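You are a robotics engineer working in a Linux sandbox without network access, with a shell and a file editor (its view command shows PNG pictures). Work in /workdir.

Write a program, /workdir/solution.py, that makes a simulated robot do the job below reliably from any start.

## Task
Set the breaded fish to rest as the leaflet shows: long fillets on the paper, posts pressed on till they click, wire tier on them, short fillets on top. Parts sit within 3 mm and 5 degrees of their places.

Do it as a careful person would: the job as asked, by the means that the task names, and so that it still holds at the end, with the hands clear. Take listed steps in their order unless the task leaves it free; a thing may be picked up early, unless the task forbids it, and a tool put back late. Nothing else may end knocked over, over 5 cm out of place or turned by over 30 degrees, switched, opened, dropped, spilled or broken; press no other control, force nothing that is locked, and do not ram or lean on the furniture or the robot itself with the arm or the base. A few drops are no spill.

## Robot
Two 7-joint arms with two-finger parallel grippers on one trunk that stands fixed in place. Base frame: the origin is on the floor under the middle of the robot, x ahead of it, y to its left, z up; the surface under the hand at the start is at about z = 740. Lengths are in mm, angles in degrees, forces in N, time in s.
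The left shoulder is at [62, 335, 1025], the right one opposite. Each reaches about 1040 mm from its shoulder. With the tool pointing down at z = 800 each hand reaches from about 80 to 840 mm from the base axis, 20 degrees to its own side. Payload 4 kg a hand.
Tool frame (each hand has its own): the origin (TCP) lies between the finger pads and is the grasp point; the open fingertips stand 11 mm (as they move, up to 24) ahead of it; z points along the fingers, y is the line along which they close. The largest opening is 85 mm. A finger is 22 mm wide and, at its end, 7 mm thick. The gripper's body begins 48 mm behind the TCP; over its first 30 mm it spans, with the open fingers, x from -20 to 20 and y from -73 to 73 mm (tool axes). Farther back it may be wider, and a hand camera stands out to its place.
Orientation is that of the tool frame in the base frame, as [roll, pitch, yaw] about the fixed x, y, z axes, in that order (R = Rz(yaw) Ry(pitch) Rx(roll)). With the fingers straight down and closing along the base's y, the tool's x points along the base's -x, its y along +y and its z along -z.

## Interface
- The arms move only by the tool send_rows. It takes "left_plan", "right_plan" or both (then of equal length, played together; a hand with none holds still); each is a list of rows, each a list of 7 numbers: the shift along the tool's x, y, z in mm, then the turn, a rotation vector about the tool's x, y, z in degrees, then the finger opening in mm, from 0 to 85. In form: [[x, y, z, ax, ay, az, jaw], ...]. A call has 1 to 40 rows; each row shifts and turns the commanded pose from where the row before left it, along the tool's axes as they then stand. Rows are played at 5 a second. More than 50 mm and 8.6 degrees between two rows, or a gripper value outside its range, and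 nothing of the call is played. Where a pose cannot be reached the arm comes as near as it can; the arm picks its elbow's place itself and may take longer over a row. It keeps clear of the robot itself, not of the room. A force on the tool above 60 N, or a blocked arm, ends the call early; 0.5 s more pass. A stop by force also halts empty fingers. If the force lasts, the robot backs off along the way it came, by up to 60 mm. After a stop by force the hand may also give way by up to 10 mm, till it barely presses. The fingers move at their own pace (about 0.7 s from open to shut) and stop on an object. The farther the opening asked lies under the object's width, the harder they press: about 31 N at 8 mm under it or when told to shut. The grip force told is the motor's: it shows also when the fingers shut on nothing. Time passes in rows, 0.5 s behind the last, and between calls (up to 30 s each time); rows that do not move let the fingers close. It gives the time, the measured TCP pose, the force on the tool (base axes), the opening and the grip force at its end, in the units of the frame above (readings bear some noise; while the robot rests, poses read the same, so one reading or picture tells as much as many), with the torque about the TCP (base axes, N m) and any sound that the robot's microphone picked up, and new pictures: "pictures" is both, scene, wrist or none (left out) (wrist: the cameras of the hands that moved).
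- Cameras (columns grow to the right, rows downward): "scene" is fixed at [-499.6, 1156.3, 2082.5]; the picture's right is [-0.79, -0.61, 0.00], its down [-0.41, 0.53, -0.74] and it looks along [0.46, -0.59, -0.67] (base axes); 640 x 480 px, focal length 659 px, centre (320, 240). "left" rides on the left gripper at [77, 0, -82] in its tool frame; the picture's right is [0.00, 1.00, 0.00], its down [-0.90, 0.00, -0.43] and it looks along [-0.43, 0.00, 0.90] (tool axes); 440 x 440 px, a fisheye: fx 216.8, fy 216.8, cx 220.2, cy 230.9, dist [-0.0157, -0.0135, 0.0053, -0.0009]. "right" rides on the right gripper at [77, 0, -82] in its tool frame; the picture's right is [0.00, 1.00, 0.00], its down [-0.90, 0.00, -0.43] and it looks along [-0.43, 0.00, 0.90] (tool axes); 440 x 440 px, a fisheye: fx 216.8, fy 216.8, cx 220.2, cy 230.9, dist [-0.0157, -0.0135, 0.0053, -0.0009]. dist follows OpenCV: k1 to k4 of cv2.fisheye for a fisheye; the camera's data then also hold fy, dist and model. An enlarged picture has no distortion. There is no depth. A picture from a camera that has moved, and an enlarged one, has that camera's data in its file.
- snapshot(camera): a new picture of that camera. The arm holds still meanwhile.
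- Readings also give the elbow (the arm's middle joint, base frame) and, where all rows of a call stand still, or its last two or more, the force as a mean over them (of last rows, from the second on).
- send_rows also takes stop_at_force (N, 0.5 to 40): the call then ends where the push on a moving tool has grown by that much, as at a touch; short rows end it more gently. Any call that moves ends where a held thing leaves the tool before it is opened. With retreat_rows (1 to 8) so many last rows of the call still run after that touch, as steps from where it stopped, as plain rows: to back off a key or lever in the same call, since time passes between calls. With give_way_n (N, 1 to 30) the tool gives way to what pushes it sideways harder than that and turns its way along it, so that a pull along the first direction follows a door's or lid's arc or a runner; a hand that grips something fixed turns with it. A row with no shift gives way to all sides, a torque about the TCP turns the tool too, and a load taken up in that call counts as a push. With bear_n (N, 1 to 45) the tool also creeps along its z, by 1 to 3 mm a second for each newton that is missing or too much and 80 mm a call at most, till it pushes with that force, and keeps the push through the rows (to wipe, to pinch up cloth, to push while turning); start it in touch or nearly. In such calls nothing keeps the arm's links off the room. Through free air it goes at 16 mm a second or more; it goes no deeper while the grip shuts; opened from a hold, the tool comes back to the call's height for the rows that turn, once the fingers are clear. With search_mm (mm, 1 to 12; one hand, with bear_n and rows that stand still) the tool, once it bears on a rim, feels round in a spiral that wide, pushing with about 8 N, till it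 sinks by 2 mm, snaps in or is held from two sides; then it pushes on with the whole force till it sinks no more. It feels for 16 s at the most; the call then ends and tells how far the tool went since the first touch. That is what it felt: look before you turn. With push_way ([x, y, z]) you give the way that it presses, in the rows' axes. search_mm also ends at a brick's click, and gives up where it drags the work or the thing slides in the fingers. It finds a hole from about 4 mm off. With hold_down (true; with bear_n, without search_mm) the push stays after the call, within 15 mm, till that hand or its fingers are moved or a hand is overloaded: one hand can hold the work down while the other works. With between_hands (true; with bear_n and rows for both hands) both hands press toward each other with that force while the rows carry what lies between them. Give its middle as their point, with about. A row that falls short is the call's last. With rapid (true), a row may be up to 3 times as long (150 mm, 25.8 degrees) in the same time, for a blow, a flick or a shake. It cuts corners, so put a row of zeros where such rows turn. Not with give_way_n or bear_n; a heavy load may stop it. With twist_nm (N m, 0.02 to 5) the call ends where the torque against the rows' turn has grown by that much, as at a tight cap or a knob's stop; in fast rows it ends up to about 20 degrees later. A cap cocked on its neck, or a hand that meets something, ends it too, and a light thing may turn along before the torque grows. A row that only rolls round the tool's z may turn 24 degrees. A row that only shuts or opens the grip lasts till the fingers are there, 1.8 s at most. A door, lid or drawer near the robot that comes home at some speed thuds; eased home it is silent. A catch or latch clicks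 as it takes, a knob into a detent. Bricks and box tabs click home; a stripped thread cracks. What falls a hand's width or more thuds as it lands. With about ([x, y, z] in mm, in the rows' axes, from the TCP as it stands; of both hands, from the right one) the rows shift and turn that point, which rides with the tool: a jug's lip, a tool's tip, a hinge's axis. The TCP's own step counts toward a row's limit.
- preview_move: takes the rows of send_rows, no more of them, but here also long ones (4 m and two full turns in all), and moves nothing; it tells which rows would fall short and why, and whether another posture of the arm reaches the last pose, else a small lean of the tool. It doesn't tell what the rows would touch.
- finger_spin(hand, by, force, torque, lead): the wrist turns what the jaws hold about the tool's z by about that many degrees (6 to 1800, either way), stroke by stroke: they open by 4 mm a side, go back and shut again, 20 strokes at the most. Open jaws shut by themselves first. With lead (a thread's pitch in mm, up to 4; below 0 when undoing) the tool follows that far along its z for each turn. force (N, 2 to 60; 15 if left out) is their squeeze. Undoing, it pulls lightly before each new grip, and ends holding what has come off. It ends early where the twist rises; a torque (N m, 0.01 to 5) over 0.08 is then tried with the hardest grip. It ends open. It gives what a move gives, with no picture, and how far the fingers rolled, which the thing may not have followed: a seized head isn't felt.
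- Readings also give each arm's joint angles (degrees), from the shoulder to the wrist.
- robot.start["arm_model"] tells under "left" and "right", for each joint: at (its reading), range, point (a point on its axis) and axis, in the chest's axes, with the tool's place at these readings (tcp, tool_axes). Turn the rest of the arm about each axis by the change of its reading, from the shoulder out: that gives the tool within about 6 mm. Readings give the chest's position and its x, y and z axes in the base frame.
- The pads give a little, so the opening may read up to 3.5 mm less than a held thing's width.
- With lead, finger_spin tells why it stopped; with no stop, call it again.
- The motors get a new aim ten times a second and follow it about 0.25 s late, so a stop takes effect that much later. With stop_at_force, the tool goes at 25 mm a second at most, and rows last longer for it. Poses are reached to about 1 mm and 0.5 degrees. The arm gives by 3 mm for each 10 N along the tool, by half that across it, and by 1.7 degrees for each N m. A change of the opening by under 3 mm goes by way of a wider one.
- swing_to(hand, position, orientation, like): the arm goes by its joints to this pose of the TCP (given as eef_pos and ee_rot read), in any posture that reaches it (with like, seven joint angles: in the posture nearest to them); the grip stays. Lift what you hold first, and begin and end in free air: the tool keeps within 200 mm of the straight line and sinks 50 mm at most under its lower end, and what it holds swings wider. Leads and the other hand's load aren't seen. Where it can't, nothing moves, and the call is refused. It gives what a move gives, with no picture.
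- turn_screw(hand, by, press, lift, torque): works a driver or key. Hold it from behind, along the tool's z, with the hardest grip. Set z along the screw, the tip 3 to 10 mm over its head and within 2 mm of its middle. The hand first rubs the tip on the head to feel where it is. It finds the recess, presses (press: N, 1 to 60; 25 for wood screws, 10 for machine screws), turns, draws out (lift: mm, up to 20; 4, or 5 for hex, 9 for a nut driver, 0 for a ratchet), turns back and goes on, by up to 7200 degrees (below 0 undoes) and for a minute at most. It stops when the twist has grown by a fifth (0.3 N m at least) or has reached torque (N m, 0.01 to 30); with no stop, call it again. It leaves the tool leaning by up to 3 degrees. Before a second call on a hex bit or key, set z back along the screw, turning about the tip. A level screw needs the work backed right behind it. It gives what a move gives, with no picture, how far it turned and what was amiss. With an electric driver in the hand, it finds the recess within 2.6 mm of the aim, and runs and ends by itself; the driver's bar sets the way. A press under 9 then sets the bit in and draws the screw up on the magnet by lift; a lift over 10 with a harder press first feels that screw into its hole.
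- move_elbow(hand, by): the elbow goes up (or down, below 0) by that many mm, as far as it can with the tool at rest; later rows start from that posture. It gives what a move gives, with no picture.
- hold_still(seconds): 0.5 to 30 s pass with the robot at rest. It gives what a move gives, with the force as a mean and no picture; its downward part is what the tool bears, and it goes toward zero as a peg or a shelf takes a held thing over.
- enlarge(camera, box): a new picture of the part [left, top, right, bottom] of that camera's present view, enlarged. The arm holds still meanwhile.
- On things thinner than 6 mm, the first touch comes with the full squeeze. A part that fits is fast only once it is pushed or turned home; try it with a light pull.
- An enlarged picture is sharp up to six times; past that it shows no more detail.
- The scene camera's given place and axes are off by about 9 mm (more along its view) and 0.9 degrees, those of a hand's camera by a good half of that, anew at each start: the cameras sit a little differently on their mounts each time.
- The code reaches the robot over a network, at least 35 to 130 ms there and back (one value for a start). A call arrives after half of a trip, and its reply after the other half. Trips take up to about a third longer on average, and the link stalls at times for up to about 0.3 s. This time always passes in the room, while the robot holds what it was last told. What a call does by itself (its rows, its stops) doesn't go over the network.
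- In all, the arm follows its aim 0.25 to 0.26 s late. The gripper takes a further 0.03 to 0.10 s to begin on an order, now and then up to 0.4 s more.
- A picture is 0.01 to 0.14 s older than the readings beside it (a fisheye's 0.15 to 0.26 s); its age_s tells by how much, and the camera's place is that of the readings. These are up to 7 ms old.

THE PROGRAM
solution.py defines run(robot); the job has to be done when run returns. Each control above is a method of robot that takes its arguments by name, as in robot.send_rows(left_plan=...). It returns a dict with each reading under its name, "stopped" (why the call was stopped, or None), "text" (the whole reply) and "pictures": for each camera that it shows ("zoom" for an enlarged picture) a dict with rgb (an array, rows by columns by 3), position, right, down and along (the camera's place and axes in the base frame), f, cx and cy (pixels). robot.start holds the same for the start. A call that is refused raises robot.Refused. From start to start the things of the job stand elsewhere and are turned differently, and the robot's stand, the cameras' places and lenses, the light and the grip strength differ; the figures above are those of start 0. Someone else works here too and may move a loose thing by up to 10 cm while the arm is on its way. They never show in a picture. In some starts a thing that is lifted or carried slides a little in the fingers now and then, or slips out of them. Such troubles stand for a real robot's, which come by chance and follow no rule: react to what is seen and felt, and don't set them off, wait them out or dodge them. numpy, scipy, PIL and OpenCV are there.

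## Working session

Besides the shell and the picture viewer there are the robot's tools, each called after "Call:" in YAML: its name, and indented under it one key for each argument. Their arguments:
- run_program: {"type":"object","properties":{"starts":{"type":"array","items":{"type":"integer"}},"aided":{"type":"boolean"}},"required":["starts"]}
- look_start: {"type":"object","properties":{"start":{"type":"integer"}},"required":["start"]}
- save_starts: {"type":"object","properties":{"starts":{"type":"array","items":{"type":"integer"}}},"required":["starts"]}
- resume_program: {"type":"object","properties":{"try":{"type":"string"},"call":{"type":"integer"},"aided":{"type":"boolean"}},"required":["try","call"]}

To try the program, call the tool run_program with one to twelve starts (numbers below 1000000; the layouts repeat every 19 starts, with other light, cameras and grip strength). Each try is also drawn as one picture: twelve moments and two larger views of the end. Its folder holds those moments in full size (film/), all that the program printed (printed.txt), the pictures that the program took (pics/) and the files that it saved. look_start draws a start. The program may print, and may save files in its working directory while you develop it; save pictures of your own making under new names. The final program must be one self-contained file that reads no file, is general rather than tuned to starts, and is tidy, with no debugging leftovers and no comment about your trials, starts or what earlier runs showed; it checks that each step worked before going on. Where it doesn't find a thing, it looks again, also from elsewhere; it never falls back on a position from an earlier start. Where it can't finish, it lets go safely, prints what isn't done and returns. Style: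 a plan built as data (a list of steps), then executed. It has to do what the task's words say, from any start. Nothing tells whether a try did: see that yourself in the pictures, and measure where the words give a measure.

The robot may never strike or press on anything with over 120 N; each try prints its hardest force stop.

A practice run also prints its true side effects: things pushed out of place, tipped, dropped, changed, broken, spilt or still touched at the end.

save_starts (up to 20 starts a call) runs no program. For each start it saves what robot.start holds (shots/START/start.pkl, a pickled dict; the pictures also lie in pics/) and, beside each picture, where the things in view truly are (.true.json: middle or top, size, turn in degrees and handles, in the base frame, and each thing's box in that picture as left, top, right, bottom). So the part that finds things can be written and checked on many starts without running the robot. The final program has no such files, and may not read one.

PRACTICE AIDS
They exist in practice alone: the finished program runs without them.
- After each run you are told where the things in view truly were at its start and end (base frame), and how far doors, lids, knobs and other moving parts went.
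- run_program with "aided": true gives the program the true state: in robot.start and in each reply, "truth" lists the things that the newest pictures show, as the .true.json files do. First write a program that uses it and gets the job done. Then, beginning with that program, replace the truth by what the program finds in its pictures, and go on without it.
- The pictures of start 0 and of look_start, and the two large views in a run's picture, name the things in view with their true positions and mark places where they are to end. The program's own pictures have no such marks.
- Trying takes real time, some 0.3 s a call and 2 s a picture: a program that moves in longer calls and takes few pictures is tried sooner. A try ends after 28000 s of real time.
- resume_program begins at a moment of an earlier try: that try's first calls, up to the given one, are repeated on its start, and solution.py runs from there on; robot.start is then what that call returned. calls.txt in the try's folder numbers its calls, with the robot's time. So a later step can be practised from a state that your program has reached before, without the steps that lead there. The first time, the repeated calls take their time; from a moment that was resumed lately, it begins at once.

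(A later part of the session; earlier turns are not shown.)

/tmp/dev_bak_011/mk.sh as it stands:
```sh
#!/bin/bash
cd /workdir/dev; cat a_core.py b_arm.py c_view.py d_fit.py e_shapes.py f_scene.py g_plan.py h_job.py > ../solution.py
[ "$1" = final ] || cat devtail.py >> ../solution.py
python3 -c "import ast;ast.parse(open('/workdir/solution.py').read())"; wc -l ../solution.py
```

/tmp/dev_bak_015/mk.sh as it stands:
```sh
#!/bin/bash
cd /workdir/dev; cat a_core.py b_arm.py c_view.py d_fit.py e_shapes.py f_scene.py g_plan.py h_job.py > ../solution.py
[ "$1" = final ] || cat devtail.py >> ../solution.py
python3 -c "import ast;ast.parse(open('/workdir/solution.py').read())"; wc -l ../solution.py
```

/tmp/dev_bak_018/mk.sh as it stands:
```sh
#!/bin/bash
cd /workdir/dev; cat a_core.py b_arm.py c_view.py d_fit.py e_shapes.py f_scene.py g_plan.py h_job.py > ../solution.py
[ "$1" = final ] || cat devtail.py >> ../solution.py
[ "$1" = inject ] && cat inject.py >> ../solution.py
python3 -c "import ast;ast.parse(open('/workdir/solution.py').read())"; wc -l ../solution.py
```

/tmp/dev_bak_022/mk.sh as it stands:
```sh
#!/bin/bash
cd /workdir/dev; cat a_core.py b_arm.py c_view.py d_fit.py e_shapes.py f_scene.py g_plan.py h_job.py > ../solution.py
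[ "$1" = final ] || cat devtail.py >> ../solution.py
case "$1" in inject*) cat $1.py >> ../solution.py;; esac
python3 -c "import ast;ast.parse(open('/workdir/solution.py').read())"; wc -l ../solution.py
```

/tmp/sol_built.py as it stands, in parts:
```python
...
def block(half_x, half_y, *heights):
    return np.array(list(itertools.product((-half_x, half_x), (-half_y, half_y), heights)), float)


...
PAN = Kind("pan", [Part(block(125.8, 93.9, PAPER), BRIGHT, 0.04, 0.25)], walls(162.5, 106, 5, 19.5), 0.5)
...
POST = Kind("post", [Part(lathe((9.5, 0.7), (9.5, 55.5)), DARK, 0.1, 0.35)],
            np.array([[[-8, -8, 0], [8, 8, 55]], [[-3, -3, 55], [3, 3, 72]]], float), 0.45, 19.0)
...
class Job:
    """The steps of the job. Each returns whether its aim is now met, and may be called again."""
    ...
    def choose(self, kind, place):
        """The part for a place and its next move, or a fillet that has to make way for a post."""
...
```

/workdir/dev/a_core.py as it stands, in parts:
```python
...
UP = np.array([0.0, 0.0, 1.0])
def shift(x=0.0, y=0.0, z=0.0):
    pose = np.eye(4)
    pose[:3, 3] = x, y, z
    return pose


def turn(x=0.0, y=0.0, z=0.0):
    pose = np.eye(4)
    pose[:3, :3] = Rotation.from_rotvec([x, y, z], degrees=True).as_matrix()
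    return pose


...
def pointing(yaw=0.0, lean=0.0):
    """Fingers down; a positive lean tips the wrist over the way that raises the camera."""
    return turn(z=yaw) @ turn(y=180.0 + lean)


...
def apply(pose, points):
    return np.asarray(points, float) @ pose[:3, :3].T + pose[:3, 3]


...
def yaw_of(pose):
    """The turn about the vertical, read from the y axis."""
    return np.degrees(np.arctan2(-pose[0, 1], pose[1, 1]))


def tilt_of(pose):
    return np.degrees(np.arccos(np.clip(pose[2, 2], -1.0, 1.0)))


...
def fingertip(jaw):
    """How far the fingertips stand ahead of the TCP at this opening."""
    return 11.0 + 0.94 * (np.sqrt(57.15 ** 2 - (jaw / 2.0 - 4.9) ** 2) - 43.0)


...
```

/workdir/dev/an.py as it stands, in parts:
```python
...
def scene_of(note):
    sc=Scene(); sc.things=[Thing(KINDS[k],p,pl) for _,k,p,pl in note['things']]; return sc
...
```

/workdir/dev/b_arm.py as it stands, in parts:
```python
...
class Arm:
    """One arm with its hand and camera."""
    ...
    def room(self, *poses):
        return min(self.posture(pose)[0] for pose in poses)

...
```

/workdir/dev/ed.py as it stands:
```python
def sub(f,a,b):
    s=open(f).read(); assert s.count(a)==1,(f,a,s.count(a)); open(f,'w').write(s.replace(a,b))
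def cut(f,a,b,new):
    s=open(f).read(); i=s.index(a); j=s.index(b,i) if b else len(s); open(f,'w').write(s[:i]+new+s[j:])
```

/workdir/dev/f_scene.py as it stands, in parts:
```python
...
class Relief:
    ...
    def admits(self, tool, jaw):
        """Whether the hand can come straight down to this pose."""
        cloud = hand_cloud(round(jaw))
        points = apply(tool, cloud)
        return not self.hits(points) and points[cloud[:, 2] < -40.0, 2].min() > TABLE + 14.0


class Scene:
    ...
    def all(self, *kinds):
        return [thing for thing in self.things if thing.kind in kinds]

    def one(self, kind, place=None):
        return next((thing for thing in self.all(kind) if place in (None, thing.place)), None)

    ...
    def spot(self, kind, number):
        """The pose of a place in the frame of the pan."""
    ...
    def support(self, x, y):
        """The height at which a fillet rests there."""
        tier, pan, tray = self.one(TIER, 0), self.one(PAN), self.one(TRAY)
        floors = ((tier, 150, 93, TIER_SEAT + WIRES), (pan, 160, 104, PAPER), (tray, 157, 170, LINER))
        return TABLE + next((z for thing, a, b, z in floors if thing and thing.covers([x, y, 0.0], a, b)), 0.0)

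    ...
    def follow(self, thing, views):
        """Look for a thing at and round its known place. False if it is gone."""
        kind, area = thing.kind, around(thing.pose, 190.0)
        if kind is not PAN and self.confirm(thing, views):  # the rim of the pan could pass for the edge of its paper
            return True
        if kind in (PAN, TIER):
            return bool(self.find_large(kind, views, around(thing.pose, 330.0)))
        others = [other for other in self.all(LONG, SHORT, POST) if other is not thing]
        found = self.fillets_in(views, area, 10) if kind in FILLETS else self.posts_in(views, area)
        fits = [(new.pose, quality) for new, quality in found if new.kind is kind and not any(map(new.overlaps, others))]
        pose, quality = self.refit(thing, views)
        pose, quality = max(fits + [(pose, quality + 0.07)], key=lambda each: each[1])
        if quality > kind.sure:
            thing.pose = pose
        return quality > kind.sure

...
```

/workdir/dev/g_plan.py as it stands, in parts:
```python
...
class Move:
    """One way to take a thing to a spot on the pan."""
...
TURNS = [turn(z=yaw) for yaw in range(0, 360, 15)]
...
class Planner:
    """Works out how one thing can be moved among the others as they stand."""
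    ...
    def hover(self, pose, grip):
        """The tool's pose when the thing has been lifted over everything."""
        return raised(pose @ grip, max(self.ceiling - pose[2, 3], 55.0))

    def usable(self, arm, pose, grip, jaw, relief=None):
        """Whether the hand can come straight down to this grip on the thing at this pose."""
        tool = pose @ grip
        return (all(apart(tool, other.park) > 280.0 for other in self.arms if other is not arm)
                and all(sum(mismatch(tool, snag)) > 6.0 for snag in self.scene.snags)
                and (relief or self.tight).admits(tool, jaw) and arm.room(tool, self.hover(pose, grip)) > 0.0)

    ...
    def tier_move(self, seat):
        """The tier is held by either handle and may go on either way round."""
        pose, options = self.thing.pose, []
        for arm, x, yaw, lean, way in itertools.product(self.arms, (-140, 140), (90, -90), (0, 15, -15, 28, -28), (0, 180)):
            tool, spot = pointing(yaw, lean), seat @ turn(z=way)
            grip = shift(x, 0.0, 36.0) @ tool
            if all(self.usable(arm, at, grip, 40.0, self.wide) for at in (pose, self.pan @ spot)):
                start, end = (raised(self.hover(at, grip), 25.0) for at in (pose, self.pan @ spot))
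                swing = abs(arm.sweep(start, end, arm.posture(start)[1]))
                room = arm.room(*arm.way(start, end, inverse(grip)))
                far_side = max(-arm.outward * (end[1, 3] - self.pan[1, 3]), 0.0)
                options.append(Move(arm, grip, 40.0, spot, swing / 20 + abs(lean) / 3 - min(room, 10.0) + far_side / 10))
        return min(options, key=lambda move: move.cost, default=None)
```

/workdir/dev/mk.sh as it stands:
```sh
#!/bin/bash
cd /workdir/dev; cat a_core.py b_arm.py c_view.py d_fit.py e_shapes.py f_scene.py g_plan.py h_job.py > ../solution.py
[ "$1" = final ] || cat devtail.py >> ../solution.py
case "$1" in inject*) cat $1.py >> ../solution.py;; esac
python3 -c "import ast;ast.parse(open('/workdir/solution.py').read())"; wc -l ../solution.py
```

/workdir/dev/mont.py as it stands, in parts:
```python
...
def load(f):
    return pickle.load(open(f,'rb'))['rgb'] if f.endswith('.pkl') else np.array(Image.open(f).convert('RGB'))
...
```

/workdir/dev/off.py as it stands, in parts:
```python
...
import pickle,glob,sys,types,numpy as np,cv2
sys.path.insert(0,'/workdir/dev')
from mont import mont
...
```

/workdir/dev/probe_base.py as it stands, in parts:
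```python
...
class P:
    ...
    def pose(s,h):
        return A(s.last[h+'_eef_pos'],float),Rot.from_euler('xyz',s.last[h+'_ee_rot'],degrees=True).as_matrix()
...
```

```bash
cd /workdir/dev; export OMP_NUM_THREADS=1 OPENBLAS_NUM_THREADS=1; cat > /tmp/e1.py <<'E'
import sys; sys.path.insert(0,'/workdir/dev')
from ed import *
sub('f_scene.py','''        fits = [(new.pose, quality) for new, quality in found if new.kind is kind and not any(map(new.overlaps, others))]
''','''        fits = [(new.pose, quality) for new, quality in found
                if new.kind is kind and not any(map(new.overlaps, others))]
''')
sub('g_plan.py','''        pose, options = self.thing.pose, []
        for arm, x, yaw, lean, way in itertools.product(self.arms, (-140, 140), (90, -90), (0, 15, -15, 28, -28), (0, 180)):
''','''        pose, leans, options = self.thing.pose, (0, 15, -15, 28, -28), []
        for arm, x, yaw, lean, way in itertools.product(self.arms, (-140, 140), (90, -90), leans, (0, 180)):
''')
sub('g_plan.py','''                options.append(Move(arm, grip, 40.0, spot, swing / 20 + abs(lean) / 3 - min(room, 10.0) + far_side / 10))
''','''                cost = swing / 20 + abs(lean) / 3 - min(room, 10.0) + far_side / 10
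                options.append(Move(arm, grip, 40.0, spot, cost))
''')
E
python3 /tmp/e1.py; cat > t_pz.py <<'E'
from show import *
run=sys.argv[1]; n0=int(run.split('start')[1])
notes=pickle.load(open(f'/workdir/runs/{run}/notes.pkl','rb'))
st=pickle.load(open(f'/workdir/shots/{n0%19}/start.pkl','rb')); robot=types.SimpleNamespace(start=st); rd=dict(st)
arms=[Arm(robot,k,rd) for k in ('right','left')]
n=[n for n in notes if n['name']=='take_stock' and any(t.fallen for t in scene_of(n).all(POST))][-1]
sc=scene_of(n); job=Job.__new__(Job); job.scene=sc; job.arms=arms
print('pan',sc.one(PAN).pose[:3,3],yaw_of(sc.one(PAN).pose))
while True:
    place=len([t for t in sc.all(POST) if t.place is not None])
    if place==4: break
    try: m,t=job.choose(POST,place)
    except Trouble as e:
        print(e); post=[t for t in sc.all(POST) if t.fallen][0]; P=Planner(sc,arms,post); pose=post.pose
        print(pose[:3,3],pose[:3,2],[t.pose[:2,3].round() for t in sc.all(POST)])
        floor=max(sc.support(*pose[:2,3])+.8,apply(pose,27.5*UP)[2]-9.5); sky=np.degrees(np.arctan2(pose[2,1],pose[2,0]))
        for lean in (35,45,-25,55,-35,65):
            c=np.zeros(5,int)
            for h,b,jaw,arm,r in itertools.product((30,22,40),(13,18,22),(36,28),arms,(0,180)):
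                tool=pointing(0,lean); hold=shift(*(h*UP-b*tool[:3,2]))@tool; grip=turn(z=sky+r)@hold; T=pose@grip
                if T[2,2]>0: continue
                stud=sc.spot(POST,place)
                c+=[1,P.tight.admits(T,jaw),arm.room(T,P.hover(pose,grip))>0,apply(T,block(11,0,fingertip(19)))[:,2].min()>floor,any(P.usable(arm,P.pan@stud@q,hold,40,P.wide) for q in TURNS)]
            print(lean,'n admits room floor ends',c)
        break
    print(place,t.kind.name,t.place,t.pose[:3,3].round(),'tilt',round(tilt_of(t.pose)),m.arm.side,m.jaw,round(m.cost,1))
    t.pose=sc.one(PAN).pose@m.spot; t.place=place if t.kind is POST else None
E
for r in 024_start244 024_start247; do timeout 200 python3 -u t_pz.py $r; done
```

```text
pan [457.41  99.8  740.  ] -178.6939144229648
3 long fillet 2 [427.  98. 746.] tilt 0 right 47.0 3.2
3 long fillet 3 [368.  98. 746.] tilt 0 right 58.0 0.0
the hands cannot get at a post
[397.29 127.71 757.03] [-0.11  0.99 -0.02] [array([599.,  20.]), array([595., 186.]), array([319.,  14.]), array([397., 128.])]
35 n admits room floor ends [36  0 18  0 28]
45 n admits room floor ends [36  0 18  0 14]
-25 n admits room floor ends [36  0  0  0 32]
55 n admits room floor ends [36 24 18 12 14]
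-35 n admits room floor ends [36  0  0  0 28]
65 n admits room floor ends [36 36 28 12  8]
pan [465.01  55.29 740.  ] -89.98661063878455
3 long fillet 2 [464.  25. 746.] tilt 0 right 47.0 3.2
3 long fillet 3 [465. -35. 746.] tilt 0 right 58.0 0.0
the hands cannot get at a post
[488.64  -7.64 757.75] [ 0.98 -0.19 -0.  ] [array([548., 195.]), array([382., 195.]), array([548., -85.]), array([489.,  -8.])]
35 n admits room floor ends [36  0  0  0 28]
45 n admits room floor ends [36  0  0 12 28]
-25 n admits room floor ends [36  0  0  0 32]
55 n admits room floor ends [36  0 18 12 28]
-35 n admits room floor ends [36  0  0  0 28]
65 n admits room floor ends [36  0 34 12 14]
```

```bash
cd /workdir/dev; ./mk.sh final; cp ../solution.py solution_025.py; tail -15 ../solution.py
```

```text
1811 ../solution.py
            job.lost |= isinstance(trouble, Lost)
            with suppress(Trouble, refused):
                job.recover()
    return False


def run(robot):
    job = Job(robot)
    for number, step in enumerate(PLAN):
        if not carry_out(job, step, robot.Refused):
            with suppress(Trouble, robot.Refused):
                job.hands_clear()
            print(f"Not done: {step.aim}, and the {len(PLAN) - number - 1} steps after it.")
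            return
    print("The fish is set to rest.")
```

Call:
run_program:
  starts: [260,261,262,263,264,265,266,267,268,269,270,271]

```text
start 260: the program ran to its end; ended at 895 s after 496 calls; force stops 0; side effects: none; picture: runs/025_start260/film.png
truly, at the start (base frame, mm): lined resting pan middle [458.0, 140.0, 750.0], turned -180.0 degrees; upper wire tier middle [577.0, 554.0, 769.0], turned 146.0 degrees; long breaded fillet middle [576.0, -148.0, 762.0], turned -87.0 degrees; long breaded fillet middle [615.0, -36.0, 750.0], turned -100.0 degrees; long breaded fillet middle [576.0, -284.0, 762.0], turned -92.0 degrees; long breaded fillet middle [568.0, -352.0, 762.0], turned 93.0 degrees; short breaded fillet middle [429.0, -148.0, 762.0], turned -87.0 degrees; short breaded fillet middle [421.0, -216.0, 762.0], turned 88.0 degrees; short breaded fillet middle [429.0, -284.0, 762.0], turned -92.0 degrees; short breaded fillet middle [410.0, -359.0, 762.0], turned -125.0 degrees; rack post middle [535.0, 288.0, 776.0], turned -126.0 degrees; rack post middle [663.0, 225.0, 776.0], turned -175.0 degrees; rack post middle [376.0, 358.0, 784.0], turned 1.0 degrees; rack post middle [655.0, 287.0, 776.0], turned -53.0 degrees; black dredging tray middle [510.0, -250.0, 756.0], turned -90.0 degrees; white drying board middle [526.0, 459.0, 750.0], turned -89.0 degrees
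truly, at the end (base frame, mm): lined resting pan middle [459.0, 140.0, 750.0], turned -180.0 degrees; upper wire tier middle [459.0, 140.0, 824.0], turned -180.0 degrees; long breaded fillet middle [429.0, 141.0, 757.0], turned -179.0 degrees; long breaded fillet middle [369.0, 140.0, 757.0], turned -180.0 degrees; long breaded fillet middle [489.0, 141.0, 757.0], turned -179.0 degrees; long breaded fillet middle [548.0, 141.0, 757.0], turned -179.0 degrees; short breaded fillet middle [488.0, 140.0, 819.0], turned -180.0 degrees; short breaded fillet middle [429.0, 140.0, 819.0], turned -179.0 degrees; short breaded fillet middle [550.0, 141.0, 819.0], turned -179.0 degrees; rack post middle [318.0, 222.0, 783.0], turned -141.0 degrees; rack post middle [599.0, 57.0, 783.0], turned 170.0 degrees; rack post middle [319.0, 56.0, 783.0], turned -44.0 degrees; rack post middle [598.0, 223.0, 783.0], turned -53.0 degrees; white drying board middle [526.0, 459.0, 750.0], turned -89.0 degrees; black dredging tray middle [510.0, -250.0, 756.0], turned -90.0 degrees
The fish is set to rest.

start 261: the program ran to its end; ended at 974 s after 541 calls; force stops 0; side effects: none; picture: runs/025_start261/film.png
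truly, at the start (base frame, mm): lined resting pan middle [563.0, 126.0, 750.0], turned -180.0 degrees; upper wire tier middle [661.0, 478.0, 769.0], turned 174.0 degrees; long breaded fillet middle [661.0, -176.0, 762.0], turned 83.0 degrees; long breaded fillet middle [668.0, -266.0, 762.0], turned 88.0 degrees; long breaded fillet middle [667.0, -83.0, 750.0], turned -68.0 degrees; long breaded fillet middle [668.0, -402.0, 762.0], turned 93.0 degrees; short breaded fillet middle [529.0, -198.0, 762.0], turned -87.0 degrees; short breaded fillet middle [418.0, -387.0, 750.0], turned 4.0 degrees; short breaded fillet middle [526.0, -300.0, 762.0], turned 130.0 degrees; short breaded fillet middle [587.0, -489.0, 750.0], turned -123.0 degrees; rack post middle [651.0, 283.0, 784.0], turned -19.0 degrees; rack post middle [433.0, 267.0, 776.0], turned -143.0 degrees; rack post middle [760.0, -5.0, 776.0], turned 125.0 degrees; rack post middle [426.0, 348.0, 776.0], turned 23.0 degrees; black dredging tray middle [610.0, -300.0, 756.0], turned -90.0 degrees
truly, at the end (base frame, mm): lined resting pan middle [563.0, 126.0, 750.0], turned -180.0 degrees; upper wire tier middle [563.0, 127.0, 824.0], turned -179.0 degrees; long breaded fillet middle [473.0, 125.0, 757.0], turned -180.0 degrees; long breaded fillet middle [593.0, 127.0, 757.0], turned -180.0 degrees; long breaded fillet middle [533.0, 126.0, 757.0], turned -179.0 degrees; long breaded fillet middle [652.0, 127.0, 757.0], turned -180.0 degrees; short breaded fillet middle [652.0, 126.0, 819.0], turned -180.0 degrees; short breaded fillet middle [472.0, 126.0, 819.0], turned -180.0 degrees; short breaded fillet middle [592.0, 126.0, 819.0], turned -180.0 degrees; short breaded fillet middle [533.0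, 125.0, 819.0], turned -179.0 degrees; rack post middle [702.0, 210.0, 783.0], turned -18.0 degrees; rack post middle [423.0, 42.0, 783.0], turned -172.0 degrees; rack post middle [703.0, 44.0, 783.0], turned 125.0 degrees; rack post middle [422.0, 208.0, 783.0], turned 9.0 degrees; black dredging tray middle [610.0, -300.0, 756.0], turned -90.0 degrees; white drying board middle [627.0, 399.0, 750.0], turned -89.0 degrees
set the wire tier on the posts: the left arm was stopped: stopped in row 7 (left hand): the held thing left the tool; the commanded pose is now the measured one
The fish is set to rest.

start 262: the program ran to its end; ended at 1088 s after 574 calls; force stops 0; side effects: none; picture: runs/025_start262/film.png
truly, at the start (base frame, mm): lined resting pan middle [594.0, 155.0, 750.0], turned -88.0 degrees; upper wire tier middle [621.0, 577.0, 769.0], turned 153.0 degrees; long breaded fillet middle [626.0, -98.0, 762.0], turned -87.0 degrees; long breaded fillet middle [641.0, -166.0, 762.0], turned -83.0 degrees; long breaded fillet middle [592.0, -399.0, 750.0], turned 91.0 degrees; long breaded fillet middle [638.0, -299.0, 762.0], turned -94.0 degrees; short breaded fillet middle [422.0, -104.0, 762.0], turned 5.0 degrees; short breaded fillet middle [392.0, 44.0, 750.0], turned 62.0 degrees; short breaded fillet middle [473.0, -216.0, 762.0], turned -61.0 degrees; short breaded fillet middle [449.0, -392.0, 750.0], turned 127.0 degrees; rack post middle [368.0, 417.0, 776.0], turned 121.0 degrees; rack post middle [739.0, 319.0, 776.0], turned 171.0 degrees; rack post middle [407.0, 273.0, 776.0], turned 94.0 degrees; rack post middle [380.0, 346.0, 776.0], turned -42.0 degrees; black dredging tray middle [560.0, -200.0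, 756.0], turned -90.0 degrees; white drying board middle [567.0, 504.0, 750.0], turned -93.0 degrees
truly, at the end (base frame, mm): lined resting pan middle [594.0, 155.0, 750.0], turned -88.0 degrees; upper wire tier middle [594.0, 156.0, 824.0], turned 93.0 degrees; long breaded fillet middle [590.0, 246.0, 757.0], turned -87.0 degrees; long breaded fillet middle [596.0, 126.0, 757.0], turned -88.0 degrees; long breaded fillet middle [598.0, 65.0, 757.0], turned -88.0 degrees; long breaded fillet middle [594.0, 185.0, 757.0], turned -87.0 degrees; short breaded fillet middle [598.0, 66.0, 819.0], turned -87.0 degrees; short breaded fillet middle [590.0, 246.0, 819.0], turned -88.0 degrees; short breaded fillet middle [593.0, 185.0, 819.0], turned -88.0 degrees; short breaded fillet middle [595.0, 126.0, 819.0], turned -88.0 degrees; rack post middle [517.0, 11.0, 783.0], turned 78.0 degrees; rack post middle [671.0, 298.0, 783.0], turned 173.0 degrees; rack post middle [505.0, 291.0, 783.0], turned 96.0 degrees; rack post middle [683.0, 18.0, 783.0], turned -21.0 degrees; white drying board middle [567.0, 504.0, 750.0], turned -93.0 degrees; black dredging tray middle [560.0, -200.0, 756.0], turned -90.0 degrees
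lay short fillet 2 on the tier: the left arm was stopped: stopped in row 7 (left hand): the held thing left the tool; the commanded pose is now the measured one
The fish is set to rest.

start 263: the program ran to its end; ended at 999 s after 543 calls; force stops 0; side effects: none; picture: runs/025_start263/film.png
truly, at the start (base frame, mm): lined resting pan middle [457.0, 100.0, 750.0], turned -179.0 degrees; upper wire tier middle [543.0, 565.0, 769.0], turned -12.0 degrees; long breaded fillet middle [534.0, -98.0, 762.0], turned -88.0 degrees; long breaded fillet middle [526.0, -166.0, 762.0], turned 87.0 degrees; long breaded fillet middle [533.0, -234.0, 762.0], turned -93.0 degrees; long breaded fillet middle [524.0, -302.0, 762.0], turned 92.0 degrees; short breaded fillet middle [399.0, -72.0, 762.0], turned -94.0 degrees; short breaded fillet middle [372.0, -141.0, 762.0], turned -87.0 degrees; short breaded fillet middle [386.0, -233.0, 762.0], turned -93.0 degrees; short breaded fillet middle [377.0, -301.0, 762.0], turned 92.0 degrees; rack post middle [520.0, 253.0, 776.0], turned -76.0 degrees; rack post middle [551.0, 298.0, 776.0], turned -104.0 degrees; rack post middle [469.0, 252.0, 776.0], turned -157.0 degrees; rack post middle [646.0, 244.0, 776.0], turned -5.0 degrees; resting stand leaflet middle [794.0, 114.0, 873.0], turned -86.0 degrees; black dredging tray middle [467.0, -200.0, 756.0], turned -91.0 degrees
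truly, at the end (base frame, mm): lined resting pan middle [457.0, 100.0, 750.0], turned -179.0 degrees; upper wire tier middle [458.0, 99.0, 824.0], turned 2.0 degrees; long breaded fillet middle [427.0, 98.0, 757.0], turned -179.0 degrees; long breaded fillet middle [367.0, 97.0, 757.0], turned -179.0 degrees; long breaded fillet middle [548.0, 103.0, 757.0], turned -178.0 degrees; long breaded fillet middle [487.0, 100.0, 757.0], turned -179.0 degrees; short breaded fillet middle [368.0, 97.0, 819.0], turned -179.0 degrees; short breaded fillet middle [548.0, 102.0, 819.0], turned -179.0 degrees; short breaded fillet middle [489.0, 101.0, 819.0], turned -179.0 degrees; short breaded fillet middle [428.0, 99.0, 819.0], turned -179.0 degrees; rack post middle [596.0, 186.0, 783.0], turned -75.0 degrees; rack post middle [316.0, 180.0, 783.0], turned -133.0 degrees; rack post middle [319.0, 14.0, 783.0], turned 160.0 degrees; rack post middle [599.0, 20.0, 783.0], turned -4.0 degrees; white drying board middle [454.0, 507.0, 750.0], turned -84.0 degrees; black dredging tray middle [467.0, -200.0, 756.0], turned -91.0 degrees
lay short fillet 1 on the tier: the fingers did not close on a short fillet
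lay short fillet 2 on the tier: the right arm was stopped: stopped in row 1 (right hand): the held thing left the tool; the commanded pose is now the measured one
The fish is set to rest.

start 264: the program ran to its end; ended at 1095 s after 599 calls; force stops 0; side effects: none; picture: runs/025_start264/film.png
truly, at the start (base frame, mm): lined resting pan middle [566.0, 53.0, 750.0], turned -92.0 degrees; upper wire tier middle [613.0, 484.0, 769.0], turned -30.0 degrees; long breaded fillet middle [645.0, -203.0, 762.0], turned -88.0 degrees; long breaded fillet middle [618.0, -266.0, 762.0], turned 88.0 degrees; long breaded fillet middle [626.0, -334.0, 762.0], turned -92.0 degrees; long breaded fillet middle [679.0, -480.0, 750.0], turned -93.0 degrees; short breaded fillet middle [479.0, -198.0, 762.0], turned -87.0 degrees; short breaded fillet middle [471.0, -266.0, 762.0], turned 88.0 degrees; short breaded fillet middle [369.0, -259.0, 750.0], turned -170.0 degrees; short breaded fillet middle [489.0, -419.0, 762.0], turned 109.0 degrees; rack post middle [383.0, 60.0, 776.0], turned -120.0 degrees; rack post middle [735.0, 223.0, 776.0], turned 13.0 degrees; rack post middle [722.0, -13.0, 776.0], turned -47.0 degrees; rack post middle [529.0, 227.0, 762.0], turned -20.0 degrees; black dredging tray middle [560.0, -300.0, 756.0], turned -90.0 degrees; white drying board middle [564.0, 405.0, 750.0], turned -85.0 degrees
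truly, at the end (base frame, mm): lined resting pan middle [566.0, 53.0, 750.0], turned -92.0 degrees; upper wire tier middle [566.0, 54.0, 824.0], turned -92.0 degrees; long breaded fillet middle [567.0, 83.0, 757.0], turned -91.0 degrees; long breaded fillet middle [566.0, 23.0, 757.0], turned -92.0 degrees; long breaded fillet middle [567.0, 144.0, 757.0], turned -91.0 degrees; long breaded fillet middle [563.0, -35.0, 757.0], turned -92.0 degrees; short breaded fillet middle [568.0, 143.0, 819.0], turned -92.0 degrees; short breaded fillet middle [567.0, 83.0, 819.0], turned -91.0 degrees; short breaded fillet middle [563.0, -37.0, 819.0], turned -92.0 degrees; short breaded fillet middle [565.0, 23.0, 819.0], turned -92.0 degrees; rack post middle [487.0, 195.0, 783.0], turned -121.0 degrees; rack post middle [479.0, -85.0, 783.0], turned -18.0 degrees; rack post middle [645.0, -89.0, 783.0], turned -48.0 degrees; rack post middle [653.0, 191.0, 783.0], turned 41.0 degrees; black dredging tray middle [560.0, -300.0, 756.0], turned -90.0 degrees; white drying board middle [564.0, 405.0, 750.0], turned -85.0 degrees
lay short fillet 3 on the tier: a short fillet slipped out of the fingers
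The fish is set to rest.

start 265: the program ran to its end; ended at 1302 s after 731 calls; force stops 0; side effects: none; picture: runs/025_start265/film.png
truly, at the start (base frame, mm): lined resting pan middle [560.0, 101.0, 750.0], turned -93.0 degrees; upper wire tier middle [543.0, 519.0, 769.0], turned 39.0 degrees; long breaded fillet middle [576.0, -148.0, 762.0], turned -87.0 degrees; long breaded fillet middle [568.0, -216.0, 762.0], turned 88.0 degrees; long breaded fillet middle [576.0, -284.0, 762.0], turned -92.0 degrees; long breaded fillet middle [568.0, -352.0, 762.0], turned 93.0 degrees; short breaded fillet middle [399.0, -166.0, 762.0], turned -37.0 degrees; short breaded fillet middle [417.0, -267.0, 762.0], turned 112.0 degrees; short breaded fillet middle [484.0, -453.0, 750.0], turned 173.0 degrees; short breaded fillet middle [421.0, -352.0, 762.0], turned 93.0 degrees; rack post middle [633.0, 314.0, 784.0], turned 108.0 degrees; rack post middle [342.0, 257.0, 776.0], turned -30.0 degrees; rack post middle [465.0, 321.0, 784.0], turned -43.0 degrees; rack post middle [363.0, 197.0, 776.0], turned -46.0 degrees; black dredging tray middle [510.0, -250.0, 756.0], turned -90.0 degrees; resting stand leaflet middle [843.0, 80.0, 873.0], turned -83.0 degrees
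truly, at the end (base frame, mm): lined resting pan middle [560.0, 101.0, 750.0], turned -93.0 degrees; upper wire tier middle [562.0, 102.0, 824.0], turned 87.0 degrees; long breaded fillet middle [565.0, 191.0, 757.0], turned -93.0 degrees; long breaded fillet middle [557.0, 11.0, 757.0], turned -93.0 degrees; long breaded fillet middle [559.0, 72.0, 757.0], turned -93.0 degrees; long breaded fillet middle [563.0, 131.0, 757.0], turned -93.0 degrees; short breaded fillet middle [564.0, 191.0, 819.0], turned -93.0 degrees; short breaded fillet middle [556.0, 11.0, 819.0], turned -93.0 degrees; short breaded fillet middle [563.0, 131.0, 819.0], turned -93.0 degrees; short breaded fillet middle [559.0, 72.0, 819.0], turned -93.0 degrees; rack post middle [650.0, 236.0, 783.0], turned 105.0 degrees; rack post middle [470.0, -34.0, 783.0], turned -63.0 degrees; rack post middle [485.0, 245.0, 783.0], turned -46.0 degrees; rack post middle [635.0, -43.0, 783.0], turned -79.0 degrees; white drying board middle [519.0, 440.0, 750.0], turned -92.0 degrees; black dredging tray middle [510.0, -250.0, 756.0], turned -90.0 degrees
lay short fillet 1 on the tier: the left arm was stopped: stopped in row 7 (left hand): the held thing left the tool; the commanded pose is now the measured one
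lay short fillet 2 on the tier: the right arm was stopped: stopped in row 1 (right hand): the held thing left the tool; the commanded pose is now the measured one
The fish is set to rest.

start 266: the program ran to its end; ended at 940 s after 505 calls; force stops 0; side effects: none; picture: runs/025_start266/film.png
truly, at the start (base frame, mm): lined resting pan middle [465.0, 55.0, 750.0], turned -90.0 degrees; upper wire tier middle [440.0, 467.0, 769.0], turned 79.0 degrees; long breaded fillet middle [526.0, -198.0, 762.0], turned -87.0 degrees; long breaded fillet middle [518.0, -266.0, 762.0], turned 88.0 degrees; long breaded fillet middle [549.0, -483.0, 750.0], turned 77.0 degrees; long breaded fillet middle [506.0, -366.0, 762.0], turned 91.0 degrees; short breaded fillet middle [298.0, -116.0, 750.0], turned -64.0 degrees; short breaded fillet middle [371.0, -266.0, 762.0], turned 88.0 degrees; short breaded fillet middle [379.0, -334.0, 762.0], turned -92.0 degrees; short breaded fillet middle [355.0, -422.0, 762.0], turned 103.0 degrees; rack post middle [264.0, 334.0, 776.0], turned -131.0 degrees; rack post middle [282.0, -51.0, 776.0], turned 117.0 degrees; rack post middle [333.0, 161.0, 776.0], turned -170.0 degrees; rack post middle [611.0, 199.0, 776.0], turned -102.0 degrees; black dredging tray middle [460.0, -300.0, 756.0], turned -90.0 degrees; resting stand leaflet middle [805.0, 139.0, 873.0], turned -80.0 degrees
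truly, at the end (base frame, mm): lined resting pan middle [465.0, 55.0, 750.0], turned -90.0 degrees; upper wire tier middle [466.0, 56.0, 824.0], turned 90.0 degrees; long breaded fillet middle [465.0, 26.0, 757.0], turned -89.0 degrees; long breaded fillet middle [466.0, 85.0, 757.0], turned -90.0 degrees; long breaded fillet middle [466.0, -35.0, 757.0], turned -90.0 degrees; long breaded fillet middle [465.0, 145.0, 757.0], turned -90.0 degrees; short breaded fillet middle [465.0, -35.0, 819.0], turned -90.0 degrees; short breaded fillet middle [465.0, 145.0, 819.0], turned -90.0 degrees; short breaded fillet middle [466.0, 85.0, 819.0], turned -90.0 degrees; short breaded fillet middle [466.0, 25.0, 819.0], turned -90.0 degrees; rack post middle [382.0, -85.0, 783.0], turned 169.0 degrees; rack post middle [548.0, -85.0, 783.0], turned 87.0 degrees; rack post middle [382.0, 195.0, 783.0], turned -170.0 degrees; rack post middle [548.0, 195.0, 783.0], turned -102.0 degrees; black dredging tray middle [460.0, -300.0, 756.0], turned -90.0 degrees; white drying board middle [465.0, 384.0, 750.0], turned -87.0 degrees
The fish is set to rest.

start 267: the program ran to its end; ended at 868 s after 474 calls; force stops 0; side effects: none; picture: runs/025_start267/film.png
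truly, at the start (base frame, mm): lined resting pan middle [615.0, 155.0, 750.0], turned -90.0 degrees; upper wire tier middle [646.0, 574.0, 769.0], turned 15.0 degrees; long breaded fillet middle [690.0, -84.0, 762.0], turned 76.0 degrees; long breaded fillet middle [668.0, -166.0, 762.0], turned 88.0 degrees; long breaded fillet middle [676.0, -234.0, 762.0], turned -92.0 degrees; long breaded fillet middle [668.0, -302.0, 762.0], turned 93.0 degrees; short breaded fillet middle [451.0, 3.0, 750.0], turned 135.0 degrees; short breaded fillet middle [521.0, -166.0, 762.0], turned 88.0 degrees; short breaded fillet middle [529.0, -234.0, 762.0], turned -92.0 degrees; short breaded fillet middle [521.0, -302.0, 762.0], turned 93.0 degrees; rack post middle [440.0, 153.0, 776.0], turned 116.0 degrees; rack post middle [531.0, 390.0, 784.0], turned -17.0 degrees; rack post middle [454.0, 379.0, 784.0], turned -51.0 degrees; rack post middle [780.0, 215.0, 776.0], turned 157.0 degrees; black dredging tray middle [610.0, -200.0, 756.0], turned -90.0 degrees
truly, at the end (base frame, mm): lined resting pan middle [615.0, 155.0, 750.0], turned -90.0 degrees; upper wire tier middle [615.0, 156.0, 824.0], turned -90.0 degrees; long breaded fillet middle [616.0, 66.0, 757.0], turned -90.0 degrees; long breaded fillet middle [615.0, 245.0, 757.0], turned -89.0 degrees; long breaded fillet middle [615.0, 186.0, 757.0], turned -89.0 degrees; long breaded fillet middle [615.0, 125.0, 757.0], turned -90.0 degrees; short breaded fillet middle [616.0, 246.0, 819.0], turned -90.0 degrees; short breaded fillet middle [615.0, 186.0, 819.0], turned -90.0 degrees; short breaded fillet middle [616.0, 66.0, 819.0], turned -89.0 degrees; short breaded fillet middle [615.0, 125.0, 819.0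], turned -90.0 degrees; rack post middle [532.0, 15.0, 783.0], turned 101.0 degrees; rack post middle [698.0, 295.0, 783.0], turned -32.0 degrees; rack post middle [532.0, 295.0, 783.0], turned -67.0 degrees; rack post middle [698.0, 15.0, 783.0], turned 142.0 degrees; white drying board middle [607.0, 483.0, 750.0], turned -89.0 degrees; black dredging tray middle [610.0, -200.0, 756.0], turned -90.0 degrees
The fish is set to rest.

start 268: the program ran to its end; ended at 1072 s after 640 calls; force stops 0; side effects: none; picture: runs/025_start268/film.png
truly, at the start (base frame, mm): lined resting pan middle [515.0, 55.0, 750.0], turned -90.0 degrees; upper wire tier middle [486.0, 516.0, 769.0], turned 49.0 degrees; long breaded fillet middle [576.0, -198.0, 762.0], turned -87.0 degrees; long breaded fillet middle [568.0, -266.0, 762.0], turned 88.0 degrees; long breaded fillet middle [455.0, -487.0, 750.0], turned 75.0 degrees; long breaded fillet middle [642.0, -376.0, 762.0], turned 16.0 degrees; short breaded fillet middle [429.0, -198.0, 762.0], turned -87.0 degrees; short breaded fillet middle [656.0, -82.0, 750.0], turned -177.0 degrees; short breaded fillet middle [429.0, -334.0, 762.0], turned -92.0 degrees; short breaded fillet middle [421.0, -402.0, 762.0], turned 93.0 degrees; rack post middle [695.0, 238.0, 776.0], turned -159.0 degrees; rack post middle [684.0, 121.0, 776.0], turned 80.0 degrees; rack post middle [384.0, 84.0, 776.0], turned -14.0 degrees; rack post middle [327.0, 214.0, 776.0], turned -168.0 degrees; black dredging tray middle [510.0, -300.0, 756.0], turned -90.0 degrees; resting stand leaflet middle [848.0, -14.0, 873.0], turned -100.0 degrees
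truly, at the end (base frame, mm): lined resting pan middle [515.0, 55.0, 750.0], turned -90.0 degrees; upper wire tier middle [516.0, 56.0, 824.0], turned 90.0 degrees; long breaded fillet middle [515.0, 86.0, 757.0], turned -90.0 degrees; long breaded fillet middle [515.0, 144.0, 757.0], turned -90.0 degrees; long breaded fillet middle [515.0, 25.0, 757.0], turned -90.0 degrees; long breaded fillet middle [514.0, -36.0, 757.0], turned -90.0 degrees; short breaded fillet middle [516.0, 25.0, 819.0], turned -90.0 degrees; short breaded fillet middle [516.0, -33.0, 819.0], turned -90.0 degrees; short breaded fillet middle [515.0, 86.0, 819.0], turned -90.0 degrees; short breaded fillet middle [514.0, 145.0, 819.0], turned -90.0 degrees; rack post middle [598.0, 195.0, 783.0], turned -159.0 degrees; rack post middle [598.0, -85.0, 783.0], turned 65.0 degrees; rack post middle [432.0, -85.0, 783.0], turned -29.0 degrees; rack post middle [432.0, 195.0, 783.0], turned 177.0 degrees; black dredging tray middle [510.0, -300.0, 756.0], turned -90.0 degrees; white drying board middle [505.0, 390.0, 750.0], turned -90.0 degrees
The fish is set to rest.

start 269: the program ran to its end; ended at 1094 s after 589 calls; force stops 0; side effects: none; picture: runs/025_start269/film.png
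truly, at the start (base frame, mm): lined resting pan middle [563.0, 61.0, 750.0], turned -92.0 degrees; upper wire tier middle [496.0, 446.0, 769.0], turned -10.0 degrees; long breaded fillet middle [576.0, -198.0, 762.0], turned -87.0 degrees; long breaded fillet middle [568.0, -266.0, 762.0], turned 88.0 degrees; long breaded fillet middle [576.0, -334.0, 762.0], turned -92.0 degrees; long breaded fillet middle [568.0, -402.0, 762.0], turned 93.0 degrees; short breaded fillet middle [334.0, -113.0, 750.0], turned -27.0 degrees; short breaded fillet middle [433.0, -176.0, 762.0], turned -63.0 degrees; short breaded fillet middle [397.0, -373.0, 762.0], turned 26.0 degrees; short breaded fillet middle [421.0, -498.0, 750.0], turned -60.0 degrees; rack post middle [388.0, 60.0, 776.0], turned -80.0 degrees; rack post middle [348.0, 286.0, 784.0], turned -142.0 degrees; rack post middle [451.0, 298.0, 784.0], turned 24.0 degrees; rack post middle [682.0, 301.0, 776.0], turned 155.0 degrees; black dredging tray middle [510.0, -300.0, 756.0], turned -90.0 degrees; white drying board middle [505.0, 390.0, 750.0], turned -90.0 degrees
truly, at the end (base frame, mm): lined resting pan middle [563.0, 61.0, 750.0], turned -92.0 degrees; upper wire tier middle [565.0, 62.0, 824.0], turned -92.0 degrees; long breaded fillet middle [559.0, -28.0, 757.0], turned -92.0 degrees; long breaded fillet middle [562.0, 31.0, 757.0], turned -92.0 degrees; long breaded fillet middle [566.0, 151.0, 757.0], turned -93.0 degrees; long breaded fillet middle [564.0, 91.0, 757.0], turned -92.0 degrees; short breaded fillet middle [565.0, 90.0, 819.0], turned -92.0 degrees; short breaded fillet middle [560.0, -29.0, 819.0], turned -92.0 degrees; short breaded fillet middle [567.0, 152.0, 819.0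], turned -92.0 degrees; short breaded fillet middle [562.0, 32.0, 819.0], turned -92.0 degrees; rack post middle [641.0, -82.0, 783.0], turned -112.0 degrees; rack post middle [475.0, -75.0, 783.0], turned -174.0 degrees; rack post middle [485.0, 204.0, 783.0], turned 7.0 degrees; rack post middle [651.0, 198.0, 783.0], turned 138.0 degrees; black dredging tray middle [510.0, -300.0, 756.0], turned -90.0 degrees; white drying board middle [505.0, 390.0, 750.0], turned -90.0 degrees
lay short fillet 4 on the tier: a short fillet slipped out of the fingers
The fish is set to rest.

start 270: the program ran to its end; ended at 1240 s after 628 calls; force stops 0; side effects: none; picture: runs/025_start270/film.png
truly, at the start (base frame, mm): lined resting pan middle [610.0, 115.0, 750.0], turned -89.0 degrees; upper wire tier middle [571.0, 536.0, 769.0], turned -81.0 degrees; long breaded fillet middle [635.0, -138.0, 762.0], turned -87.0 degrees; long breaded fillet middle [668.0, -216.0, 762.0], turned 88.0 degrees; long breaded fillet middle [676.0, -284.0, 762.0], turned -92.0 degrees; long breaded fillet middle [668.0, -352.0, 762.0], turned 93.0 degrees; short breaded fillet middle [422.0, 56.0, 750.0], turned -12.0 degrees; short breaded fillet middle [521.0, -216.0, 762.0], turned 88.0 degrees; short breaded fillet middle [529.0, -284.0, 762.0], turned -92.0 degrees; short breaded fillet middle [421.0, -70.0, 750.0], turned 5.0 degrees; rack post middle [735.0, 331.0, 784.0], turned -63.0 degrees; rack post middle [694.0, 317.0, 784.0], turned 169.0 degrees; rack post middle [748.0, 277.0, 776.0], turned 42.0 degrees; rack post middle [798.0, 329.0, 776.0], turned -68.0 degrees; black dredging tray middle [610.0, -250.0, 756.0], turned -90.0 degrees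; white drying board middle [601.0, 457.0, 750.0], turned -91.0 degrees
truly, at the end (base frame, mm): lined resting pan middle [611.0, 115.0, 750.0], turned -89.0 degrees; upper wire tier middle [612.0, 115.0, 824.0], turned -89.0 degrees; long breaded fillet middle [609.0, 205.0, 757.0], turned -89.0 degrees; long breaded fillet middle [612.0, 25.0, 757.0], turned -89.0 degrees; long breaded fillet middle [611.0, 85.0, 757.0], turned -88.0 degrees; long breaded fillet middle [611.0, 145.0, 757.0], turned -89.0 degrees; short breaded fillet middle [610.0, 144.0, 819.0], turned -89.0 degrees; short breaded fillet middle [613.0, 85.0, 819.0], turned -89.0 degrees; short breaded fillet middle [612.0, 25.0, 819.0], turned -88.0 degrees; short breaded fillet middle [610.0, 205.0, 819.0], turned -89.0 degrees; rack post middle [525.0, 253.0, 783.0], turned -77.0 degrees; rack post middle [691.0, 257.0, 783.0], turned 171.0 degrees; rack post middle [696.0, -23.0, 783.0], turned 13.0 degrees; rack post middle [530.0, -27.0, 783.0], turned -95.0 degrees; white drying board middle [601.0, 457.0, 750.0], turned -91.0 degrees; black dredging tray middle [611.0, -250.0, 756.0], turned -90.0 degrees
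lay long fillet 2 on the paper: the right arm was stopped: stopped in row 7 (right hand): the held thing left the tool; the commanded pose is now the measured one
lay short fillet 4 on the tier: the right arm was stopped: stopped in row 7 (right hand): the held thing left the tool; the commanded pose is now the measured one
The fish is set to rest.

start 271: the program ran to its end; ended at 860 s after 485 calls; force stops 0; side effects: none; picture: runs/025_start271/film.png
truly, at the start (base frame, mm): lined resting pan middle [428.0, 110.0, 750.0], turned -86.0 degrees; upper wire tier middle [444.0, 482.0, 769.0], turned -1.0 degrees; long breaded fillet middle [526.0, -148.0, 762.0], turned -87.0 degrees; long breaded fillet middle [518.0, -216.0, 762.0], turned 88.0 degrees; long breaded fillet middle [526.0, -284.0, 762.0], turned -92.0 degrees; long breaded fillet middle [518.0, -352.0, 762.0], turned 93.0 degrees; short breaded fillet middle [379.0, -148.0, 762.0], turned -87.0 degrees; short breaded fillet middle [356.0, -375.0, 762.0], turned -72.0 degrees; short breaded fillet middle [379.0, -284.0, 762.0], turned -92.0 degrees; short breaded fillet middle [508.0, -445.0, 750.0], turned -144.0 degrees; rack post middle [275.0, 103.0, 776.0], turned 50.0 degrees; rack post middle [655.0, 426.0, 776.0], turned -26.0 degrees; rack post middle [647.0, 358.0, 776.0], turned 93.0 degrees; rack post middle [502.0, 358.0, 784.0], turned -49.0 degrees; black dredging tray middle [460.0, -250.0, 756.0], turned -90.0 degrees; white drying board middle [443.0, 447.0, 750.0], turned -91.0 degrees
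truly, at the end (base frame, mm): lined resting pan middle [428.0, 110.0, 750.0], turned -86.0 degrees; upper wire tier middle [429.0, 111.0, 824.0], turned 95.0 degrees; long breaded fillet middle [431.0, 79.0, 757.0], turned -86.0 degrees; long breaded fillet middle [436.0, 19.0, 757.0], turned -87.0 degrees; long breaded fillet middle [427.0, 141.0, 757.0], turned -85.0 degrees; long breaded fillet middle [423.0, 200.0, 757.0], turned -86.0 degrees; short breaded fillet middle [422.0, 201.0, 819.0], turned -86.0 degrees; short breaded fillet middle [436.0, 21.0, 819.0], turned -86.0 degrees; short breaded fillet middle [430.0, 81.0, 819.0], turned -85.0 degrees; short breaded fillet middle [427.0, 140.0, 819.0], turned -86.0 degrees; rack post middle [335.0, 243.0, 783.0], turned 55.0 degrees; rack post middle [356.0, -36.0, 783.0], turned -82.0 degrees; rack post middle [522.0, -24.0, 783.0], turned 53.0 degrees; rack post middle [500.0, 256.0, 783.0], turned -62.0 degrees; white drying board middle [443.0, 447.0, 750.0], turned -91.0 degrees; black dredging tray middle [460.0, -250.0, 756.0], turned -90.0 degrees
set the wire tier on the posts: the tier swung down in the fingers
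The fish is set to rest.
```

```bash
cd /workdir/dev; cat t_truth.py; cat > truth025.txt <<'E'
260:459 140 -180;459 140 -180;429 141 -179;369 140 -180;489 141 -179;548 141 -179;488 140 -180;429 140 -179;550 141 -179;550 141 -179;318 222;599 57;319 56;598 223
261:563 126 -180;563 127 -179;473 125 -180;593 127 -180;533 126 -179;652 127 -180;652 126 -180;472 126 -180;592 126 -180;533 125 -179;702 210;423 42;703 44;422 208
262:594 155 -88;594 156 93;590 246 -87;596 126 -88;598 65 -88;594 185 -87;598 66 -87;590 246 -88;593 185 -88;595 126 -88;517 11;671 298;505 291;683 18
263:457 100 -179;458 99 2;427 98 -179;367 97 -179;548 103 -178;487 100 -179;368 97 -179;548 102 -179;489 101 -179;428 99 -179;596 186;316 180;319 14;599 20
264:566 53 -92;566 54 -92;567 83 -91;566 23 -92;567 144 -91;563 -35 -92;568 143 -92;567 83 -91;563 -37 -92;565 23 -92;487 195;479 -85;645 -89;653 191
265:560 101 -93;562 102 87;565 191 -93;557 11 -93;559 72 -93;563 131 -93;564 191 -93;556 11 -93;563 131 -93;559 72 -93;650 236;470 -34;485 245;635 -43
266:465 55 -90;466 56 90;465 26 -89;466 85 -90;466 -35 -90;465 145 -90;465 -35 -90;465 145 -90;466 85 -90;466 25 -90;382 -85;548 -85;382 195;548 195
267:615 155 -90;615 156 -90;616 66 -90;615 245 -89;615 186 -89;615 125 -90;616 246 -90;615 186 -90;616 66 -89;615 125 -90;532 15;698 295;532 295;698 15
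268:515 55 -90;516 56 90;515 86 -90;515 144 -90;515 25 -90;514 -36 -90;516 25 -90;516 -33 -90;515 86 -90;514 145 -90;598 195;598 -85;432 -85;432 195
269:563 61 -92;565 62 -92;559 -28 -92;562 31 -92;566 151 -93;564 91 -92;565 90 -92;560 -29 -92;567 152 -92;562 32 -92;641 -82;475 -75;485 204;651 198
270:611 115 -89;612 115 -89;609 205 -89;612 25 -89;611 85 -88;611 145 -89;610 144 -89;613 85 -89;612 25 -88;610 205 -89;525 253;691 257;696 -23;530 -27
271:428 110 -86;429 111 95;431 79 -86;436 19 -87;427 141 -85;423 200 -86;422 201 -86;436 21 -86;430 81 -85;427 140 -86;335 243;356 -36;522 -24;500 256
E
python3 t_truth.py truth025.txt; ls /workdir/runs/025_start260/ /workdir/runs/025_start260/film; ls /workdir/runs/025_start260/pics | tail -4
```

```text
"""End errors from the true places reported after a run (typed into a table)."""
import sys, numpy as np
def judge(name, text):
    rows=[[float(v) for v in part.split()] for part in text.split(';')]
    pan,tier,longs,shorts,posts=rows[0],rows[1],rows[2:6],rows[6:10],rows[10:14]
    def local(p,yaw):
        a=np.radians(yaw); d=np.array(p[:2])-pan[:2]
        return np.array([d[0]*np.cos(a)+d[1]*np.sin(a),-d[0]*np.sin(a)+d[1]*np.cos(a)])
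    wrap=lambda a:(a+180)%360-180
    best=None
    for yaw in pan[2]+np.linspace(-.5,.5,11):   # the pan's turn is told in whole degrees: take it from the posts
        e=sum(np.sum((np.abs(local(p,yaw))-[140,83])**2) for p in posts)
        if best is None or e<best[0]: best=(e,yaw)
    yaw=best[1]
    def layer(fs):
        l=sorted((local(f,yaw).tolist()+[wrap(f[2]-yaw)] for f in fs))
        return max(np.hypot(p[0]-s,p[1]) for p,s in zip(l,(-90,-30,30,90))),max(abs(p[2]) for p in l)
    t=np.linalg.norm(local(tier,yaw)),abs((tier[2]-yaw+90)%180-90)
    p=max(np.linalg.norm(np.abs(local(p,yaw))-[140,83]) for p in posts)
    print(name,'long %.1f mm %.1f deg'%layer(longs),'| short %.1f mm %.1f deg'%layer(shorts),'| tier %.1f mm %.1f deg'%t,'| posts %.1f mm'%p)
for line in open(sys.argv[1]):
    if line.strip(): judge(*line.split(':'))
260 long 1.2 mm 0.8 deg | short 61.0 mm 0.8 deg | tier 0.0 mm 0.2 deg | posts 0.9 mm
261 long 1.1 mm 0.6 deg | short 1.2 mm 0.6 deg | tier 1.0 mm 0.6 deg | posts 0.6 mm
262 long 1.3 mm 0.6 deg | short 1.1 mm 0.6 deg | tier 1.0 mm 0.6 deg | posts 0.7 mm
263 long 1.5 mm 0.8 deg | short 2.0 mm 0.2 deg | tier 1.4 mm 0.8 deg | posts 0.8 mm
264 long 2.0 mm 0.6 deg | short 0.5 mm 0.6 deg | tier 1.0 mm 0.4 deg | posts 0.4 mm
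265 long 1.9 mm 0.1 deg | short 1.4 mm 0.1 deg | tier 2.2 mm 0.1 deg | posts 0.5 mm
266 long 1.0 mm 1.0 deg | short 1.0 mm 0.0 deg | tier 1.4 mm 0.0 deg | posts 0.0 mm
267 long 1.4 mm 1.0 deg | short 1.4 mm 1.0 deg | tier 1.0 mm 0.0 deg | posts 0.0 mm
268 long 1.4 mm 0.0 deg | short 2.2 mm 0.0 deg | tier 1.4 mm 0.0 deg | posts 0.0 mm
269 long 1.2 mm 0.9 deg | short 1.3 mm 0.1 deg | tier 2.2 mm 0.1 deg | posts 0.9 mm
270 long 0.7 mm 0.9 deg | short 1.4 mm 0.9 deg | tier 1.0 mm 0.1 deg | posts 0.8 mm
271 long 1.9 mm 1.4 deg | short 1.6 mm 0.6 deg | tier 1.4 mm 0.6 deg | posts 0.9 mm
/workdir/runs/025_start260/:
calls.txt
film
film.png
pics
printed.txt
solution.py

/workdir/runs/025_start260/film:
00_0s.png
01_36s.png
02_66s.png
03_109s.png
04_142s.png
05_190s.png
06_254s.png
07_347s.png
08_434s.png
09_604s.png
10_753s.png
11_895s.png
536_right.json
536_right.png
540_right.json
540_right.png
```

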